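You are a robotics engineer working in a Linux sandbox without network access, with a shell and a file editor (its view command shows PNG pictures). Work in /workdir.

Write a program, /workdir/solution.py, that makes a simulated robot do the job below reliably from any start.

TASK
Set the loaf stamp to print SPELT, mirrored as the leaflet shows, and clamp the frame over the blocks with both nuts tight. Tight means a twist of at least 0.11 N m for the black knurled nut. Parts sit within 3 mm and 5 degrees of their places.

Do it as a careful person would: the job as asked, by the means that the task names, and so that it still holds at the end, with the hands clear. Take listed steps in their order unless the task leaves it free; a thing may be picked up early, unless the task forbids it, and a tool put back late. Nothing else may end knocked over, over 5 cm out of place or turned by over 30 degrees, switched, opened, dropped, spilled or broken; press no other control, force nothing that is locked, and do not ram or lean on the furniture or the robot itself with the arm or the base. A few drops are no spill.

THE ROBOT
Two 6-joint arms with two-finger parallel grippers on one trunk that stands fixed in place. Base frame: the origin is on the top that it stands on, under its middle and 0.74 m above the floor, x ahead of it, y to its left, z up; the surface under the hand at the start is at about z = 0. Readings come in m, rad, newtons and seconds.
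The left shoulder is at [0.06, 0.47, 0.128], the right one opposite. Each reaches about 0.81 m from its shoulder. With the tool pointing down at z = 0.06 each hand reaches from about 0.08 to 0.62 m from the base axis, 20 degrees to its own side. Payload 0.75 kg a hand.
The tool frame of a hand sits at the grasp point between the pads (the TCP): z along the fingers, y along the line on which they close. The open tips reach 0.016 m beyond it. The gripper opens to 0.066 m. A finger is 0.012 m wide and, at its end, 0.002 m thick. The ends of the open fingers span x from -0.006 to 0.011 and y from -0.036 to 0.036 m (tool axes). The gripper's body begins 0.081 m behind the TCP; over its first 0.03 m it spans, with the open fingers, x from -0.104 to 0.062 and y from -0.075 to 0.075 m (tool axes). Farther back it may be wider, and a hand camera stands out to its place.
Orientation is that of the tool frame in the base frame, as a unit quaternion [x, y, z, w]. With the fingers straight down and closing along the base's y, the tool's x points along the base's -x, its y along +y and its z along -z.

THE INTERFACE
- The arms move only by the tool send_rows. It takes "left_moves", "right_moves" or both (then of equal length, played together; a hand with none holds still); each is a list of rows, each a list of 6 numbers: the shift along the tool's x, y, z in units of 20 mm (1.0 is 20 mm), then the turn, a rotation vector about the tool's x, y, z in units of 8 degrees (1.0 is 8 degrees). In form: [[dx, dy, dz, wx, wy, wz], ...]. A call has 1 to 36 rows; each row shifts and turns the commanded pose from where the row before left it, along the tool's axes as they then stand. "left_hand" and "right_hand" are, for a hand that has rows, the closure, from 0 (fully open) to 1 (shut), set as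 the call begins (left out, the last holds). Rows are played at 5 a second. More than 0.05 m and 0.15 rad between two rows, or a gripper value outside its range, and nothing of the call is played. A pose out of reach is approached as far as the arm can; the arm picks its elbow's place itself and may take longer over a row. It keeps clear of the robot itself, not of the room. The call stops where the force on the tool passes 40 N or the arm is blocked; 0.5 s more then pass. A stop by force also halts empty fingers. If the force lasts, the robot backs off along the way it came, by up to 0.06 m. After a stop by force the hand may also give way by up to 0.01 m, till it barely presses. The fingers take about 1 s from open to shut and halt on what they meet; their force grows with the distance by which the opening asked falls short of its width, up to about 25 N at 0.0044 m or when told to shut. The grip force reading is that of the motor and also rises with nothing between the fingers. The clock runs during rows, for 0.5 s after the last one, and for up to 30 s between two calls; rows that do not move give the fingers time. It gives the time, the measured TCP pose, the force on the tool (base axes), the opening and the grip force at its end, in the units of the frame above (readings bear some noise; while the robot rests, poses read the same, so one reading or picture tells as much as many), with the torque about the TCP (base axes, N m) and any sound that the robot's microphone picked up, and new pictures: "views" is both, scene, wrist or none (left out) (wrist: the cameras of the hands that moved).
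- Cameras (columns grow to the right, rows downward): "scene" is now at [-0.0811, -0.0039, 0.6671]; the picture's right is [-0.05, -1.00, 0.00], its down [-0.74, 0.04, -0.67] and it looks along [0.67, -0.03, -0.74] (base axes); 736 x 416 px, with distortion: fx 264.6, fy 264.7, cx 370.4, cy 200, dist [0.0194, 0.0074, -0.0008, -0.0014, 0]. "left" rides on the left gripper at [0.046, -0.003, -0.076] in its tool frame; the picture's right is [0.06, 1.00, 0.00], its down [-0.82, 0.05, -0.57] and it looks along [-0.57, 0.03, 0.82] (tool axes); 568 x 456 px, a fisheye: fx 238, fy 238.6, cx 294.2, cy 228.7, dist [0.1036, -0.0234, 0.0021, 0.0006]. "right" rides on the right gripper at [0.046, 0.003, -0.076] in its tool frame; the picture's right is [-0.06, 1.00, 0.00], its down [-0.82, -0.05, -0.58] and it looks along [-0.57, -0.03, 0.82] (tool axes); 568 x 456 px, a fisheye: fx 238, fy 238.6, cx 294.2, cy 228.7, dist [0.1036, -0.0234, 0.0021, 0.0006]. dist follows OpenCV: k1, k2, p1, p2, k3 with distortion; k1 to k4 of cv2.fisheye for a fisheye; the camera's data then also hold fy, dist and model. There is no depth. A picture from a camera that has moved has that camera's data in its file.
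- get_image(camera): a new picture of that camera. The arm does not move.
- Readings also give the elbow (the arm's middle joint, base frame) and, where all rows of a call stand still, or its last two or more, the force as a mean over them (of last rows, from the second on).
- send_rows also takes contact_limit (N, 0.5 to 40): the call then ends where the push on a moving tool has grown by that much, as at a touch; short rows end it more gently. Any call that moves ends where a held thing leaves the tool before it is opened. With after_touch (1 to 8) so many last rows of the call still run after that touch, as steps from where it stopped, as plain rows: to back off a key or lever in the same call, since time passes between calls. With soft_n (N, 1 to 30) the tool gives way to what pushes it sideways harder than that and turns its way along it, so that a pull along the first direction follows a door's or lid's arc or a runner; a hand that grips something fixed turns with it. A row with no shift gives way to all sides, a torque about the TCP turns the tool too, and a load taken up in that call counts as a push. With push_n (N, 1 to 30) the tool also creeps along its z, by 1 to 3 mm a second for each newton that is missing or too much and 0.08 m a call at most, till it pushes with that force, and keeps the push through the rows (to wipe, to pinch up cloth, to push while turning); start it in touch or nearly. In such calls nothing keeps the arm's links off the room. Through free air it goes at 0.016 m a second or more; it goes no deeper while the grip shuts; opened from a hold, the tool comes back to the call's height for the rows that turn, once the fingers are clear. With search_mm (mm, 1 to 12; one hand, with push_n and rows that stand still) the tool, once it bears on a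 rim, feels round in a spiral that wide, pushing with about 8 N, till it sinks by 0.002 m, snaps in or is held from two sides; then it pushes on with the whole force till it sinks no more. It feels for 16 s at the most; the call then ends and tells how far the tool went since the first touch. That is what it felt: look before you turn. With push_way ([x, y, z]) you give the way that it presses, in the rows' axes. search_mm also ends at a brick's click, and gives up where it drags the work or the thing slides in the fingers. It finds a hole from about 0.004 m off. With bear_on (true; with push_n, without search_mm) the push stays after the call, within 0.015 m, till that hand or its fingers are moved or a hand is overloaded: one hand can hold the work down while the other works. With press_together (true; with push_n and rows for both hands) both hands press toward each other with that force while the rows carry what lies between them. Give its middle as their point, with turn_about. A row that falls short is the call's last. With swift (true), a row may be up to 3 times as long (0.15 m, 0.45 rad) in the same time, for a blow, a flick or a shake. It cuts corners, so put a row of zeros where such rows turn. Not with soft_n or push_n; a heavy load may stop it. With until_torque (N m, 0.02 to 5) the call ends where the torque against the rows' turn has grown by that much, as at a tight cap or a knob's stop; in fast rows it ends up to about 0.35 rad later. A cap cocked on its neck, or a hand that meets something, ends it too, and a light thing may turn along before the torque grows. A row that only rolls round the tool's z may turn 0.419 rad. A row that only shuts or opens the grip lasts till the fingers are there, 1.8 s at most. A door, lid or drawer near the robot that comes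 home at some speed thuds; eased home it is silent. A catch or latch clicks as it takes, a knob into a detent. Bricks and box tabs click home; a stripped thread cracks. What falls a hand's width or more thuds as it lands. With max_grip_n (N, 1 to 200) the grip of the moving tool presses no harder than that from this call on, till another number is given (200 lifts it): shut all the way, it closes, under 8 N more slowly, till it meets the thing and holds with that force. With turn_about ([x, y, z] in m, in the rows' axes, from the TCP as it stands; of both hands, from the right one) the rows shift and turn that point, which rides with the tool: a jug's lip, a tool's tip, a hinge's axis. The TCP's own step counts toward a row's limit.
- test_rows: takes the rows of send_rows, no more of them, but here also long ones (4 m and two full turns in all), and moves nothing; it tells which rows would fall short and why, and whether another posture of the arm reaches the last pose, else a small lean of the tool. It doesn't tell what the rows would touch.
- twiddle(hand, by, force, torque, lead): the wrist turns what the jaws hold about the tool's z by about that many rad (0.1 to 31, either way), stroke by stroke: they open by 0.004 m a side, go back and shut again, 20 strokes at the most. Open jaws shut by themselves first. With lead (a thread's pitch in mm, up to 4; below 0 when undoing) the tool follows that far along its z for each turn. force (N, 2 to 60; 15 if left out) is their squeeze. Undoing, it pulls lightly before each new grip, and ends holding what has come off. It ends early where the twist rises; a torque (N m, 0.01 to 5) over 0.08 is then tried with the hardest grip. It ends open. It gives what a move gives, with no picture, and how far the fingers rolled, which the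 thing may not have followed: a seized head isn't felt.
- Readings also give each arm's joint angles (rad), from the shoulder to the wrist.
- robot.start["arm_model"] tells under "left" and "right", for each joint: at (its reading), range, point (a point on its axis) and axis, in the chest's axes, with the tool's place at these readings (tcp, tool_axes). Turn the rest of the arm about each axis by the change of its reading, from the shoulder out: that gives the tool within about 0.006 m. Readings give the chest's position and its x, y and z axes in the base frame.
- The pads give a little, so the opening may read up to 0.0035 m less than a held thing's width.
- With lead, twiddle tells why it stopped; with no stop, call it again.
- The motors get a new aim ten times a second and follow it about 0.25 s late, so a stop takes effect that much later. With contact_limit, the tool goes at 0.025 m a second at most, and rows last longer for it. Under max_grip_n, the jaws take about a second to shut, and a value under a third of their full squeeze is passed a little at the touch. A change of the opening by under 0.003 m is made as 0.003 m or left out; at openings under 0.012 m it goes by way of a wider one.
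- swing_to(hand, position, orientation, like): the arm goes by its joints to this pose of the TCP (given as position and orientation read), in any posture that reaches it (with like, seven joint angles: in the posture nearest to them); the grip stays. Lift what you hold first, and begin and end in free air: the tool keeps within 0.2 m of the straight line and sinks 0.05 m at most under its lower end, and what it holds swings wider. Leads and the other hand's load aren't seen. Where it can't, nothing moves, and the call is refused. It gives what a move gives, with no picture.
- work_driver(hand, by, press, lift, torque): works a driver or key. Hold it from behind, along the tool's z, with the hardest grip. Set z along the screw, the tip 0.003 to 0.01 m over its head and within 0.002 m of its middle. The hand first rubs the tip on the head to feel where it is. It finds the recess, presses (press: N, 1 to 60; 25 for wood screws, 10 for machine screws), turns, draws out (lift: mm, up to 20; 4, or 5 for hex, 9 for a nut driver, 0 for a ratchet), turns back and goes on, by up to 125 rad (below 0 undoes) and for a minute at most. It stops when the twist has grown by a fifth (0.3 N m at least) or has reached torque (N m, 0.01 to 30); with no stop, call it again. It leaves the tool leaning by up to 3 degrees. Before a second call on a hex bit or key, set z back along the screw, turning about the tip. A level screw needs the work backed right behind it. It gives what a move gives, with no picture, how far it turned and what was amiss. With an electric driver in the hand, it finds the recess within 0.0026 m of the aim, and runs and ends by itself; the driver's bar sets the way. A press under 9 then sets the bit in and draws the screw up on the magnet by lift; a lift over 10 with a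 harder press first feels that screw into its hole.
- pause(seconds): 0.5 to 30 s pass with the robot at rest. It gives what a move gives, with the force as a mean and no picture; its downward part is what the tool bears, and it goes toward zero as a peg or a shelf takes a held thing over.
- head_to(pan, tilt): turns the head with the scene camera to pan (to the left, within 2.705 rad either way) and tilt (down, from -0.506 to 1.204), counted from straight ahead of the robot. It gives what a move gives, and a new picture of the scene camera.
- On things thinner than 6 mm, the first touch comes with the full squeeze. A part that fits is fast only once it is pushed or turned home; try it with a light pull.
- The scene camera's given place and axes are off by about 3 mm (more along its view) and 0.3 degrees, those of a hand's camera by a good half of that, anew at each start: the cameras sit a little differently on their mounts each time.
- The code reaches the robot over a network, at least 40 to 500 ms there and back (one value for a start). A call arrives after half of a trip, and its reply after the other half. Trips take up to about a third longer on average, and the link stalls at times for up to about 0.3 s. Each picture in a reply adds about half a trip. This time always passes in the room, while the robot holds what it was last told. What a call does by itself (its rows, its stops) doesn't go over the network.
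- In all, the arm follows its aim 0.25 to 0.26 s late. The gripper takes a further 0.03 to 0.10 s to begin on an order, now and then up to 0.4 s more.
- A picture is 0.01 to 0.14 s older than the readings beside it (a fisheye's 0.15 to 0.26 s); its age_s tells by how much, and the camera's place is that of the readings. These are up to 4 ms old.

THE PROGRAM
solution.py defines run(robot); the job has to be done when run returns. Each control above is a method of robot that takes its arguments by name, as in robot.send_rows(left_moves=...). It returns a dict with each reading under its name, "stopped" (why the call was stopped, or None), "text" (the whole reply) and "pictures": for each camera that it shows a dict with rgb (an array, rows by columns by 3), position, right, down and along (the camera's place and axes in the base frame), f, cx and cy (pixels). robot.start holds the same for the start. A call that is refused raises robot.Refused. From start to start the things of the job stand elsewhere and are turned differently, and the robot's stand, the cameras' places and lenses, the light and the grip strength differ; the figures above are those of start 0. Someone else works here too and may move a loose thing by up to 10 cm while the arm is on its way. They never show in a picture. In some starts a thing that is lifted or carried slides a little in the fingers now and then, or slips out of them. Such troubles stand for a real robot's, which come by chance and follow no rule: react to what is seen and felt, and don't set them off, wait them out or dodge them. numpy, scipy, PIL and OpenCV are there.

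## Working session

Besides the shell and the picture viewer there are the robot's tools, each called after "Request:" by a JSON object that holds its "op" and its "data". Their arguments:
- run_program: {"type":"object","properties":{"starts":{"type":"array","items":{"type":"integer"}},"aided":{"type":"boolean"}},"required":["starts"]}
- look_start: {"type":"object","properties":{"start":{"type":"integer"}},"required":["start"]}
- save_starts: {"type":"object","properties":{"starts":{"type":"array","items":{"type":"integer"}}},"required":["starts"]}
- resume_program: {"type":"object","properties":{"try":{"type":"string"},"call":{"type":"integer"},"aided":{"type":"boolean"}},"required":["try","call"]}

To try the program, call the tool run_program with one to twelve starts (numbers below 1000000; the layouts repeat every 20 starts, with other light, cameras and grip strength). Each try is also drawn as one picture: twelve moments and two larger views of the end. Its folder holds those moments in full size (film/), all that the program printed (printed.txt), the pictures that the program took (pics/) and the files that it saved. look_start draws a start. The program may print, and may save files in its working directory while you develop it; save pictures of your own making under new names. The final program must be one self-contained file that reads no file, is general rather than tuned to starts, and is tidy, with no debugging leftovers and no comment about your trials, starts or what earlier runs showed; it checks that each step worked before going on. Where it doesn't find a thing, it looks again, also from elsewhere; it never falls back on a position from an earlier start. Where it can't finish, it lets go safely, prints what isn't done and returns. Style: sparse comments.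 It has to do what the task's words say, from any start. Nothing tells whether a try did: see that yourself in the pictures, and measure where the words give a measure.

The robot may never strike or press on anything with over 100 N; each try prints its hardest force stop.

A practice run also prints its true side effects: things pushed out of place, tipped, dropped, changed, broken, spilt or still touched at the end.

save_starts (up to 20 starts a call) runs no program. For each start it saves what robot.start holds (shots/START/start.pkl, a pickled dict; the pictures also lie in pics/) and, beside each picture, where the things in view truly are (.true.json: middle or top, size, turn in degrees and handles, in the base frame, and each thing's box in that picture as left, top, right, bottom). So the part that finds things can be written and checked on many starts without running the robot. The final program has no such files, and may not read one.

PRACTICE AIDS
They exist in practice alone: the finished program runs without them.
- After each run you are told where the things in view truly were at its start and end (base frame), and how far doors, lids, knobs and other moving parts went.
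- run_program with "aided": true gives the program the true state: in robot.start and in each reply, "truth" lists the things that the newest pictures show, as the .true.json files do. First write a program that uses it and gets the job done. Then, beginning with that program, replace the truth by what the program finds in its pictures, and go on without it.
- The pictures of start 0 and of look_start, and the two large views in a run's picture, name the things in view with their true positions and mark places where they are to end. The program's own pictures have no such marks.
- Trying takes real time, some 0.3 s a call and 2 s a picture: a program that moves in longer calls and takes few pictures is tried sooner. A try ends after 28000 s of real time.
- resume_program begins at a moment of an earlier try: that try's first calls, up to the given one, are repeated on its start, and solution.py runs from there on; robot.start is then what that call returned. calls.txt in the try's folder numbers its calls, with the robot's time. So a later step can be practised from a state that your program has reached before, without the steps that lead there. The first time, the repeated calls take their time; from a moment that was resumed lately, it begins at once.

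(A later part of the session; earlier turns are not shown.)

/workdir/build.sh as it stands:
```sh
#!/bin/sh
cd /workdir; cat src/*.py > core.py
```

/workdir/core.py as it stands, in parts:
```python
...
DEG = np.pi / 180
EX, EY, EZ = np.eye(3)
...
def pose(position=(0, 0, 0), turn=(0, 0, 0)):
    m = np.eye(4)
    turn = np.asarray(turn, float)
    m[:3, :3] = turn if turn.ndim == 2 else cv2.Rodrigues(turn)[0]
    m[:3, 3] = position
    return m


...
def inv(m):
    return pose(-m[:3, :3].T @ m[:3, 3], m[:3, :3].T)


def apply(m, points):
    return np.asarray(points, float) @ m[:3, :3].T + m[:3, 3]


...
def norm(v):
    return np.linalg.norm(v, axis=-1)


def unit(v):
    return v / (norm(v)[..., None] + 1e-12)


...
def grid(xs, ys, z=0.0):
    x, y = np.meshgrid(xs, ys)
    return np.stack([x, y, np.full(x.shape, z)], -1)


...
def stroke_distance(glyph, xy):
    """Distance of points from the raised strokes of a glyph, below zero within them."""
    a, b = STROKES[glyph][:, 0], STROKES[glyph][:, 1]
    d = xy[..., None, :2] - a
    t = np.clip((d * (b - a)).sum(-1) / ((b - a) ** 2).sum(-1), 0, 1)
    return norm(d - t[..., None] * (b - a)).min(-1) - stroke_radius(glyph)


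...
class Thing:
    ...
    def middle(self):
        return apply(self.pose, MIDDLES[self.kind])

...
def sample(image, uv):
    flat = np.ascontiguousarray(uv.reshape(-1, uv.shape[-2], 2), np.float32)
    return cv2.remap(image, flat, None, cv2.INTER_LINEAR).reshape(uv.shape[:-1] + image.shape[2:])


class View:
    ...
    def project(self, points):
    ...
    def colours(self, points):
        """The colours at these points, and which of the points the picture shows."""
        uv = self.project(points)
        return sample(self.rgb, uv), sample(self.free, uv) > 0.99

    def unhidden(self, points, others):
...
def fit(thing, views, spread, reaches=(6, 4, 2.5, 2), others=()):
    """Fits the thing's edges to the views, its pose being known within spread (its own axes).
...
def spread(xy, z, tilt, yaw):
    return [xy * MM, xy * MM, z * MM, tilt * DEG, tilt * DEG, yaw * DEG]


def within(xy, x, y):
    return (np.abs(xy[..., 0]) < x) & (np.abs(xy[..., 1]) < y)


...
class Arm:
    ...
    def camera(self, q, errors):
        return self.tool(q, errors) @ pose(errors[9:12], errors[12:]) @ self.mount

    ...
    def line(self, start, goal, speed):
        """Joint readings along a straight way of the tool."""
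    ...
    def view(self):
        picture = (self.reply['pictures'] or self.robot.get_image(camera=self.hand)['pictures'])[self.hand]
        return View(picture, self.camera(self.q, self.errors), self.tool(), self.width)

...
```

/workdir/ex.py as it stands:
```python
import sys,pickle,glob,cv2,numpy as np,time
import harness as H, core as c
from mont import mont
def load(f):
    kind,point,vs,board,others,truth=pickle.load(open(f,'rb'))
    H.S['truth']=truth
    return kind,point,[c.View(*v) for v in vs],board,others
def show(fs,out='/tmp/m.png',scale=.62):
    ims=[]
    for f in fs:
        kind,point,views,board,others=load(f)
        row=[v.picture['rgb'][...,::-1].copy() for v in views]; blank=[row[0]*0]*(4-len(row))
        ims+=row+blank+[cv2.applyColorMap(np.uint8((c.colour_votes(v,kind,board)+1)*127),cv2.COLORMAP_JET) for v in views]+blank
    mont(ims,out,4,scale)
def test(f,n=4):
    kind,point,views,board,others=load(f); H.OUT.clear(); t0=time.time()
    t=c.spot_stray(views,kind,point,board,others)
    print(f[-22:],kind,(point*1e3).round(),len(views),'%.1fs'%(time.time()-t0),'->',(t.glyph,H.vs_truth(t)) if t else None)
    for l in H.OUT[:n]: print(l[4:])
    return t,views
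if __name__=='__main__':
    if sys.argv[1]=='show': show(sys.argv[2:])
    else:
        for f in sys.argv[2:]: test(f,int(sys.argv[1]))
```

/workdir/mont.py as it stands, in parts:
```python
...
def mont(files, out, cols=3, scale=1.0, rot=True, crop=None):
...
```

View /workdir/start0/pics/000_scene.png

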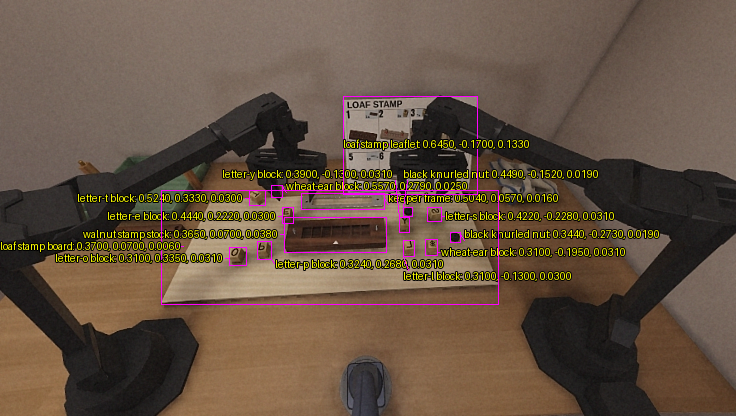

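```bash
cd /workdir && for d in runs/025_*; do echo $d; grep -E "DROPPED|EXAMINED" $d/log.txt | cut -c1-150; done; ls runs/024_*/ex | head -100; cat mont.py
```

```text
runs/025_start14
[27]   EXAMINED frame [490. 140.  30.] 4 None
[36] DROPPED letter-p block [0.135, 0.337, 0.012] 155.0 90
[39]   EXAMINED block [149. 338.  30.] 3 None
[50] DROPPED letter-o block [0.278, -0.038, 0.033] 160.0 38
[54]   EXAMINED block [283. -40.  30.] 4 None
[65] DROPPED wheat-ear block [0.278, 0.352, 0.024] 96.0 90
[69]   EXAMINED block [291. 331.  30.] 4 None
[79] DROPPED letter-t block [0.227, 0.191, 0.03] -102.0 0
[83]   EXAMINED block [239. 200.  30.] 4 None
[93] DROPPED letter-e block [0.327, 0.18, 0.053] -84.0 122
[97]   EXAMINED block [344. 177.  65.] 4 None
[107] DROPPED wheat-ear block [0.227, -0.124, 0.031] 69.0 0
[111]   EXAMINED block [ 219. -137.   30.] 4 None
[122] DROPPED letter-l block [0.262, 0.006, 0.024] -24.0 90
[127]   EXAMINED block [278.  -5.  30.] 4 None
[137] DROPPED letter-y block [0.165, -0.126, 0.012] 119.0 90
[141]   EXAMINED block [ 174. -133.   30.] 4 None
[153] DROPPED keeper frame [0.35, 0.245, 0.049] 16.0 2
[157]   EXAMINED frame [350. 247.  65.] 4 None
runs/025_start16
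[27]   EXAMINED frame [487.  93.  30.] 4 None
[36] DROPPED letter-p block [0.384, 0.046, 0.063] -163.0 0
[40]   EXAMINED block [378.  59.  65.] 4 None
[50] DROPPED letter-o block [0.269, 0.094, 0.024] -56.0 90
[54]   EXAMINED block [269.  82.  30.] 4 None
[64] DROPPED letter-t block [0.345, 0.029, 0.062] -119.0 0
[68]   EXAMINED block [354.  47.  65.] 4 None
[79] DROPPED letter-e block [0.303, 0.077, 0.03] -179.0 0
[83]   EXAMINED block [305.  90.  65.] 4 None
[95] DROPPED wheat-ear block [0.345, 0.125, 0.056] 150.0 90
[99]   EXAMINED block [362. 125.  65.] 4 None
[109] DROPPED wheat-ear block [0.237, 0.0, 0.024] 109.0 90
[113]   EXAMINED block [230.  -7.  30.] 4 None
[127] DROPPED letter-l block [0.481, 0.011, 0.029] -170.0 111
[131]   EXAMINED block [481.  17.  30.] 4 None
[141] DROPPED letter-y block [0.255, -0.123, 0.031] -104.0 0
[145]   EXAMINED block [ 254. -129.   30.] 4 None
[155] DROPPED black knurled nut [0.299, -0.102, 0.019] 100.0 180
[159]   EXAMINED nut [305. -96.  30.] 4 None
runs/025_start17
[27]   EXAMINED frame [485.  41.  30.] 4 None
[36] DROPPED letter-p block [0.376, 0.111, 0.063] -146.0 0
[40]   EXAMINED block [375. 117.  65.] 4 None
[49] DROPPED letter-o block [0.232, 0.161, 0.031] -151.0 0
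[53]   EXAMINED block [243. 189.  30.] 4 None
[66] DROPPED letter-e block [0.444, 0.105, 0.029] 0.0 98
[70]   EXAMINED block [457. 105.  30.] 4 None
[79] DROPPED letter-t block [0.284, 0.039, 0.03] -31.0 0
[83]   EXAMINED block [293.  45.  30.] 4 None
[93] DROPPED wheat-ear block [0.392, 0.028, 0.063] 67.0 0
[97]   EXAMINED block [393.  18.  65.] 4 None
[107] DROPPED wheat-ear block [0.225, -0.166, 0.024] -96.0 90
[111]   EXAMINED block [ 217. -168.   30.] 4 None
[124] DROPPED letter-y block [0.276, 0.013, 0.024] -55.0 90
[129]   EXAMINED block [288.   7.  30.] 4 None
[140] DROPPED walnut stamp stock [0.365, 0.07, 0.038] -90.0 0
[144]   EXAMINED nut [363.  79.  65.] 4 None
[154] DROPPED keeper frame [0.326, 0.161, 0.062] 176.0 33
[158]   EXAMINED frame [322. 153.  65.] 4 None
runs/025_start19
[27]   EXAMINED frame [488.  42.  30.] 4 None
[36] DROPPED letter-p block [0.278, 0.04, 0.024] -122.0 90
[40]   EXAMINED block [274.  40.  30.] 4 None
[52] DROPPED letter-o block [0.273, 0.072, 0.031] -95.0 0
[56]   EXAMINED block [278.  91.  30.] 4 None
[65] DROPPED letter-t block [0.291, 0.178, 0.03] 129.0 0
[69]   EXAMINED block [278. 173.  30.] 4 None
[80] DROPPED wheat-ear block [0.451, 0.114, 0.034] 95.0 80
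[84]   EXAMINED block [462. 122.  30.] 4 None
[94] DROPPED wheat-ear block [0.257, -0.093, 0.031] 78.0 0
[98]   EXAMINED block [ 264. -106.   30.] 4 None
[114] DROPPED letter-l block [0.383, 0.031, 0.056] 95.0 90
[118]   EXAMINED block [388.  31.  65.] 4 None
[129] DROPPED letter-y block [0.26, -0.115, 0.024] 70.0 90
[133]   EXAMINED block [ 267. -120.   30.] 4 None
[143] DROPPED letter-s block [0.346, -0.008, 0.063] -13.0 0
[147]   EXAMINED block [345.  -7.  65.] 4 None
[157] DROPPED black knurled nut [0.299, -0.033, 0.026] 84.0 90
[161]   EXAMINED nut [304. -38.  65.] 4 (None, 'black knur d[ 3.6  2.8 -1.7] yaw 87.9 tilt 86.1/90')
[171] DROPPED keeper frame [0.4, 0.155, 0.048] 56.0 0
[175]   EXAMINED frame [410. 148.  65.] 4 None
runs/024_start0/ex:
028.pkl
032.pkl
037.pkl
043.pkl
052.pkl
061.pkl
067.pkl
071.pkl
079.pkl
092.pkl
100.pkl
108.pkl
126.pkl
148.pkl
152.pkl
157.pkl
164.pkl
190.pkl
194.pkl
229.pkl
246.pkl
273.pkl
277.pkl
283.pkl
303.pkl
320.pkl
347.pkl
351.pkl
386.pkl
401.pkl
424.pkl
428.pkl
453.pkl
468.pkl
491.pkl
495.pkl
499.pkl
525.pkl
540.pkl
584.pkl
599.pkl
643.pkl
658.pkl
662.pkl
707.pkl
722.pkl
766.pkl
781.pkl
806.pkl
829.pkl
844.pkl
889.pkl
904.pkl
948.pkl
963.pkl

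runs/024_start11/ex:
028.pkl
122.pkl
127.pkl
154.pkl
179.pkl
184.pkl
198.pkl
222.pkl
241.pkl
246.pkl
260.pkl
275.pkl
288.pkl
298.pkl
310.pkl
314.pkl
319.pkl
356.pkl
362.pkl
409.pkl
415.pkl
448.pkl
467.pkl
473.pkl
485.pkl
504.pkl
512.pkl
530.pkl
536.pkl
548.pkl
572.pkl
590.pkl
596.pkl
629.pkl
648.pkl
654.pkl
667.pkl
679.pkl
690.pkl

runs/024_start13/ex:
026.pkl
import sys, cv2, numpy as np
def mont(files, out, cols=3, scale=1.0, rot=True, crop=None):
    ims=[]
    for f in files:
        im=cv2.imread(f) if isinstance(f,str) else f
        if rot and (not isinstance(f,str) or 'scene' not in f): im=cv2.rotate(im,cv2.ROTATE_180)
        if crop: im=im[crop[1]:crop[3],crop[0]:crop[2]]
        im=cv2.resize(im,None,fx=scale,fy=scale,interpolation=cv2.INTER_CUBIC if scale>1 else cv2.INTER_AREA)
        if isinstance(f,str): cv2.putText(im,f.split('/')[-1][:-4],(4,14),0,0.5,(0,255,255),1)
        ims.append(im)
    h=max(i.shape[0] for i in ims); w=max(i.shape[1] for i in ims)
    rows=(len(ims)+cols-1)//cols
    M=np.zeros((rows*h,cols*w,3),np.uint8)
    for k,i in enumerate(ims): M[k//cols*h:k//cols*h+i.shape[0],k%cols*w:k%cols*w+i.shape[1]]=i
    cv2.imwrite(out,M)
if __name__=='__main__':
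    mont(sys.argv[4:],sys.argv[1],int(sys.argv[2]),float(sys.argv[3]))
```

```bash
cd /workdir && ./build.sh && python3 ex.py show runs/025_start16/ex/054.pkl runs/025_start16/ex/099.pkl && python3 -c "
import pickle
t=pickle.load(open('runs/025_start16/ex/054.pkl','rb'))[5]
for k,v in t.items(): print(k,v)
" | cut -c1-260
```

```text
letter-t block [{'name': 'letter-t block', 'centre': [0.392, 0.418, 0.03], 'size': [0.024, 0.038, 0.037], 'yaw': 50.0, 'tilt': 0, 'foot_top_z': [0.012, 0.049]}]
letter-p block [{'name': 'letter-p block', 'centre': [0.384, 0.046, 0.063], 'size': [0.024, 0.038, 0.038], 'yaw': -163.0, 'tilt': 0, 'foot_top_z': [0.044, 0.082]}]
keeper frame [{'name': 'keeper frame', 'centre': [0.485, 0.09, 0.016], 'size': [0.266, 0.054, 0.008], 'yaw': -90.0, 'tilt': 0, 'foot_top_z': [0.012, 0.02]}]
letter-o block [{'name': 'letter-o block', 'centre': [0.269, 0.094, 0.024], 'size': [0.024, 0.038, 0.037], 'yaw': -56.0, 'tilt': 90, 'foot_top_z': [0.012, 0.036]}]
black knurled nut [{'name': 'black knurled nut', 'centre': [0.509, -0.141, 0.019], 'size': [0.027, 0.027, 0.013], 'yaw': 37.0, 'tilt': 0, 'foot_top_z': [0.012, 0.025]}, {'name': 'black knurled nut', 'centre': [0.451, -0.173, 0.019], 'size': [0.027, 0.027, 0.01
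letter-e block [{'name': 'letter-e block', 'centre': [0.491, 0.279, 0.03], 'size': [0.024, 0.038, 0.037], 'yaw': 16.0, 'tilt': 0, 'foot_top_z': [0.012, 0.049]}]
wheat-ear block [{'name': 'wheat-ear block', 'centre': [0.521, 0.404, 0.031], 'size': [0.024, 0.038, 0.038], 'yaw': 136.0, 'tilt': 0, 'foot_top_z': [0.012, 0.05]}, {'name': 'wheat-ear block', 'centre': [0.31, -0.145, 0.031], 'size': [0.024, 0.038, 0.038], 'yaw
loaf stamp board [{'name': 'loaf stamp board', 'centre': [0.37, 0.12, 0.006], 'size': [0.84, 0.34, 0.012], 'yaw': -90.0, 'tilt': 0, 'foot_top_z': [0.0, 0.012]}]
letter-y block [{'name': 'letter-y block', 'centre': [0.39, -0.08, 0.031], 'size': [0.024, 0.038, 0.038], 'yaw': -94.0, 'tilt': 0, 'foot_top_z': [0.012, 0.05]}]
loaf stamp leaflet [{'name': 'loaf stamp leaflet', 'centre': [0.645, -0.12, 0.133], 'size': [0.42, 0.193, 0.265], 'yaw': -90.0, 'tilt': 0, 'foot_top_z': [0.0, 0.265]}]
letter-l block [{'name': 'letter-l block', 'centre': [0.327, -0.05, 0.03], 'size': [0.024, 0.038, 0.037], 'yaw': -91.0, 'tilt': 0, 'foot_top_z': [0.012, 0.049]}]
walnut stamp stock [{'name': 'walnut stamp stock', 'centre': [0.365, 0.12, 0.038], 'size': [0.28, 0.09, 0.052], 'yaw': -90.0, 'tilt': 0, 'foot_top_z': [0.012, 0.064]}]
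letter-s block [{'name': 'letter-s block', 'centre': [0.366, -0.244, 0.031], 'size': [0.024, 0.038, 0.038], 'yaw': 17.0, 'tilt': 0, 'foot_top_z': [0.012, 0.05]}]
dark trug handle [{'name': 'dark trug handle', 'centre': [0.425, 0.74, 0.008], 'size': [0.314, 0.024, 0.016], 'yaw': -90.0, 'tilt': 0, 'foot_top_z': [0.0, 0.016]}]
napkin [{'name': 'napkin', 'centre': [0.548, -0.516, 0.026], 'corners': [[0.467, -0.585, 0.035], [0.609, -0.612, 0.004], [0.69, -0.45, 0.003], [0.479, -0.433, 0.011]], 'top_z': 0.079, 'own_corners': [[0.475, -0.444, 0.001], [0.531, -0.568, 0.001], [0.5, -0.609
trug [{'name': 'trug', 'centre': [0.6, 0.721, 0.065], 'size': [0.3, 0.262, 0.129], 'yaw': -90.0, 'tilt': 0, 'foot_top_z': [0.0, 0.129]}]
```

View /tmp/m.png

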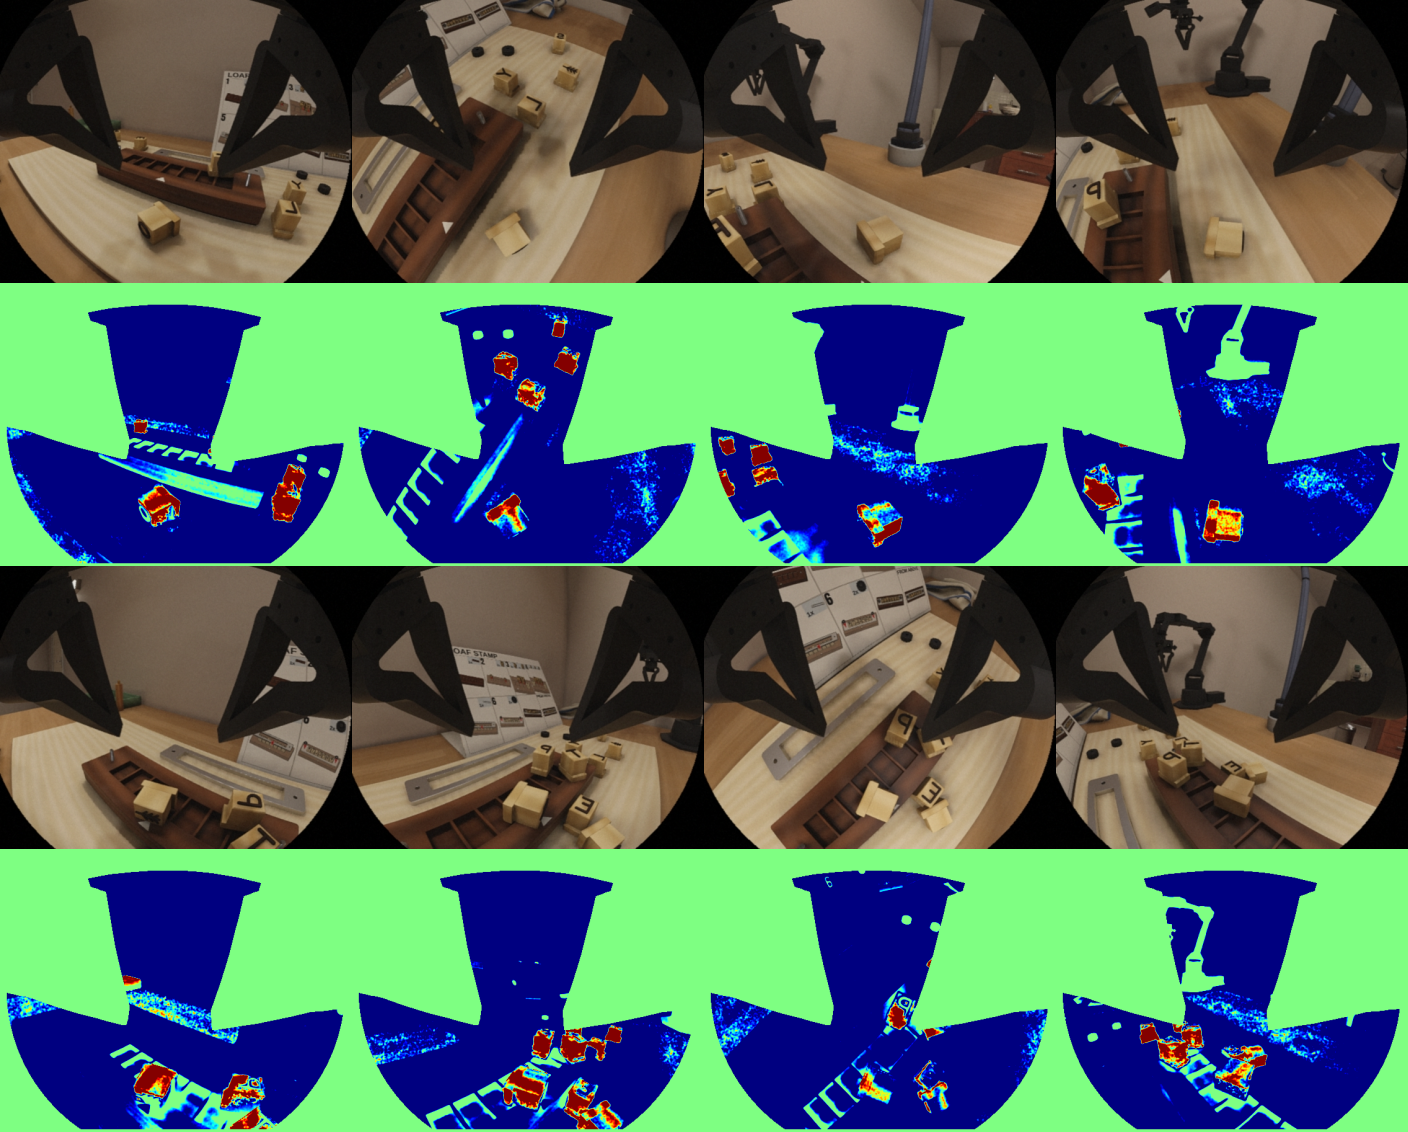

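```bash
cd /workdir && cat plot.py | head -30; cat > ch2.py <<'EOF'
import glob,sys,numpy as np,cv2,ex,core as c
from core import *
def feats(view,board):
    rgb, seen = view.colours(apply(board.pose, grid(np.arange(-0.4, 0.41, 0.01), np.arange(-0.16, 0.17, 0.01))))
    rgb = rgb[seen]
    light = np.median(rgb[rgb[:, 1] >= np.median(rgb[:, 1])], 0)
    return np.log((cv2.GaussianBlur(view.rgb, (0, 0), 0.7) + 4) / (light + 4)),light
panels=[]
for run in ['025_start14','025_start16','025_start17','025_start19','024_start0','024_start11','024_start15','024_start13']:
    B=[];G=[];T=[];K=[];F=[]
    for f in sorted(glob.glob('runs/%s/ex/*.pkl'%run))[:4]:
        kind,point,views,board,others=ex.load(f)
        tr=ex.H.S['truth']
        for v in views:
            L,light=feats(v,board); eye=v.camera[:3,3]
            def take(p,oth):
                uv=v.project(p[None]); ok=(sample(v.free,uv)[0]>.99)&v.unhidden(p,oth)&(norm(p-eye)<.3)&(unit(eye-p)[:,2]>.4)
                return sample(L,uv)[0][ok]
            for t in others:
                if t.kind=='block' and t.glyph and norm(t.middle()-eye)<.25:
                    tt,sh,_=fit(t,[v],spread(2,2,2,2),(4,3,2))
                    if sh<.6: continue
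                    rng=np.random.default_rng(0)
                    p=rng.uniform(-1,1,(200,3))*[.009,.012,.009]+[0,0,.022]; ax=rng.integers(0,3,200)
                    for i,(a,val) in enumerate(zip(ax,rng.choice([-1,1],200))): p[i,a]=[.01185*val,.01485*val,.0337][a]
                    p=p[(ax<2)|(stroke_distance(t.glyph,p)>.002)]
                    B.append(take(apply(tt.pose,p),[o for o in others if o is not t and o.kind!='leaflet']+[tt]))
                if t.kind=='stock': K.append(take(apply(t.pose,grid(np.arange(-.135,.135,.01),[-.04,-.03,.03,.04]).reshape(-1,3)),[o for o in others if o.kind=='block']))
            cells=apply(board.pose,grid(np.arange(-.4,.41,.012),np.arange(-.16,.17,.012)).reshape(-1,3))
            allb=np.array([x['centre'] for nm,l in tr.items() if 'block' in nm or 'nut' in nm for x in l])
            far=norm(cells[:,None,:2]-allb[None,:,:2]).min(1)>.07
            fr=tr['keeper frame'][0]; fp=pose(fr['centre'],EZ*fr['yaw']*DEG)
            far&=~within(apply(inv(fp),cells),.15,.045)
            G.append(take(cells[far],others))
            T.append(take(apply(board.pose,grid(np.arange(-.4,.41,.012),[-.26,-.24,-.22,-.2,.2,.22],-.012).reshape(-1,3)),others))
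    im=np.full((330,440,3),255,np.uint8)
    for X,col in ((G,(0,160,0)),(T,(200,0,0)),(K,(0,0,0)),(B,(0,0,255))):
        if not X: continue
        X=np.vstack(X); X=X[np.random.permutation(len(X))[:1500]]
        y=X[:,1]-X[:,2]-.8*(X[:,0]-X[:,1])
        for a,b in zip(X[:,0],y): cv2.circle(im,(int(330+a*180),int(220-b*700)),1,col,-1)
    for yy in (0,.05,.1,.15): cv2.line(im,(0,int(220-yy*700)),(440,int(220-yy*700)),(180,180,180))
    for xx in (0,-.5,-1,-1.5): cv2.line(im,(int(330+xx*180),0),(int(330+xx*180),330),(180,180,180))
    cv2.putText(im,run+str(light.round()),(4,14),0,.45,(0,0,0)); panels.append(im)
from mont import mont
mont(panels,'/tmp/m.png',3,1,rot=False)
EOF
python3 ch2.py
```

```text
import numpy as np,cv2
def panel(series,title='',W=400,H=300,equal=False):
    im=np.full((H,W,3),255,np.uint8); X=np.concatenate([s[0] for s in series]); Y=np.concatenate([s[1] for s in series])
    x0,x1,y0,y1=X.min(),X.max()+1e-9,Y.min(),Y.max()+1e-9
    cols=[(200,0,0),(0,0,200),(0,150,0),(0,140,200),(150,0,150),(100,100,100)]
    f=lambda x,y:np.c_[15+(x-x0)/(x1-x0)*(W-30),H-15-(y-y0)/(y1-y0)*(H-50)].astype(np.int32)
    if y0<0<y1: cv2.polylines(im,[f(np.array([x0,x1]),np.zeros(2))],False,(200,200,200))
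    for i,(x,y) in enumerate(series):
        p=f(np.asarray(x),np.asarray(y)); cv2.polylines(im,[p],False,cols[i%6],1,cv2.LINE_AA)
        for u in p: cv2.circle(im,tuple(map(int,u)),2,cols[i%6],-1)
    cv2.putText(im,'%s x %.1f..%.1f y %.1f..%.1f'%(title,x0,x1,y0,y1),(4,14),0,.42,(0,0,0),1); return im
def sheet(ims,cols,out):
    while len(ims)%cols: ims.append(np.zeros_like(ims[0]))
    cv2.imwrite(out,np.vstack([np.hstack(ims[i:i+cols]) for i in range(0,len(ims),cols)]))
```

View /tmp/m.png

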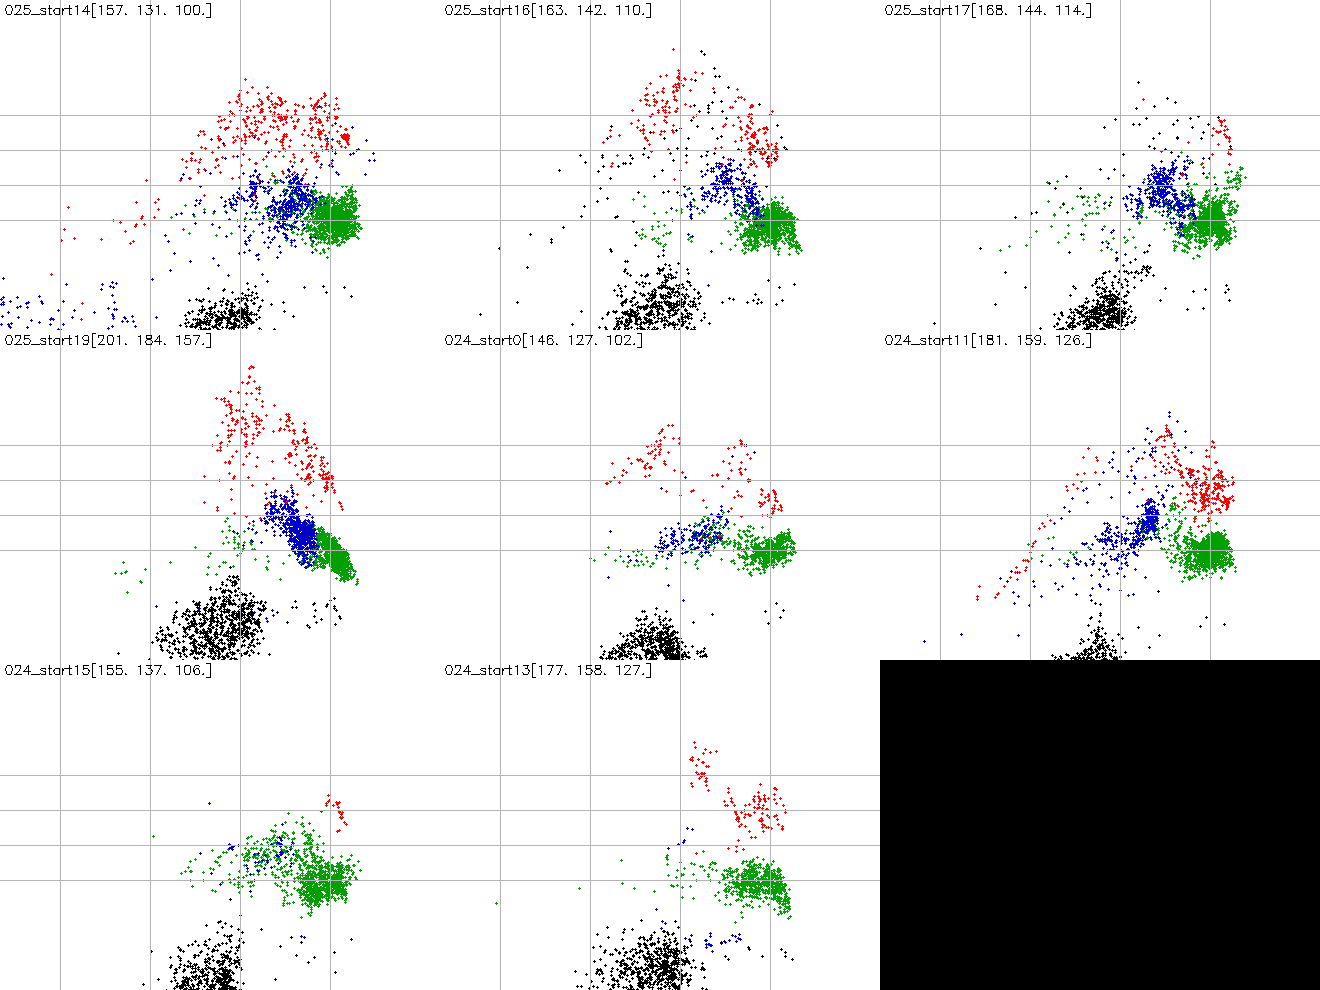

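```bash
cd /workdir && sed -e '/^    im=np.full((330/,$d' ch2.py > ch3.py && cat >> ch3.py <<'EOF'
    panels.append([np.vstack(X) if X else np.zeros((0,3)) for X in (B,G,T)])
import pickle; pickle.dump(panels,open('/tmp/col.pkl','wb'))
EOF
python3 ch3.py && python3 - <<'EOF'
import pickle,numpy as np
from scipy.optimize import minimize
P=pickle.load(open('/tmp/col.pkl','rb'))
X=[];Y=[];W=[]
for p in P:
    for k,x in enumerate(p):
        x=x[x[:,0]>-1]
        if len(x)<10: continue
        X.append(x);Y.append(np.full(len(x),1 if k==0 else -1));W.append(np.full(len(x),(2 if k==0 else 1)/max(len(x),100)))
X=np.vstack(X);Y=np.concatenate(Y);W=np.concatenate(W)
for cap in (-.2,-.35,-.5,-1):
    F=np.c_[X[:,1]-X[:,2],X[:,0]-X[:,1],np.maximum(X[:,0],cap),np.ones(len(X))]
    r=minimize(lambda w:(W*np.minimum(np.logaddexp(0,-Y*(F@w)),4)).sum(),[50,-40,5,-3],method='Nelder-Mead',options=dict(maxiter=3000))
    print(cap,r.fun,r.x/r.x[0],r.x[0],(W*(Y*(F@r.x)<0)).sum()/W.sum())
EOF
```

```text
-0.2 2.9268403100061176 [ 1.00000000e+00 -1.03943781e+00  1.94568524e-04 -3.84352006e-02] 176.61266743684425 0.03310412862604741
-0.35 2.9196658049896107 [ 1.         -1.05646914 -0.01171225 -0.03884584] 179.9991046183403 0.03286289178042226
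-0.5 2.8787469539601 [ 1.         -1.07227328 -0.02337288 -0.03966502] 175.1916313387694 0.031868073046924995
-1 2.835893750041003 [ 1.         -1.08338704 -0.02479364 -0.03945709] 177.47846798042337 0.031816939392195404
```

```bash
cd /workdir && python3 ex.py show runs/024_start13/ex/026.pkl runs/025_start17/ex/158.pkl && grep -n "def spot_frame" -A32 src_v1/d_spot.py; grep -n "frame" src_v1/f_job.py | head -40
```

```text
11:RIMS = {'block': (POCKET_DEPTH, 0), 'frame': (BLOCK_TOP + 2 * MM - POCKET_DEPTH, 0),
31:    'frame': [Grip(54, 1.7 + 5 * np.sin(abs(lean) * DEG), turn, lean, along=along, cost=abs(along) / 8)
131:                    self.find_frame(view)
148:    def find_frame(self, view):
149:        frame, contrast = spot_outline(view, 'frame', self.board.pose[:3, 3], (0.22, 0.38),
151:        dbg('frame', self, frame, contrast)  #dbg
152:        if contrast > 0.04 and 'frame' not in self.stock.parts:
153:            self.loose = [t for t in self.loose if t.kind != 'frame'] + [frame]
193:        rivals = [t for t in self.loose if t.kind != 'frame' and gap(t.pose, thing.pose) < 18 * MM]
216:        if kind == 'frame':
218:                self.find_frame(view)
221:            if kind != 'frame' and not known():
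246:        radius = 0.14 if thing.kind == 'frame' else 0.045
366:        if held.kind != 'frame':
440:    def set_frame(self):
441:        arm, goal = self.fetch('frame', None, [spin(EZ, 0), spin(EZ, np.pi)], lambda *_: True)
443:        self.release(arm, 'frame', goal)
538:        steps += [('the frame', self.set_frame)]
```

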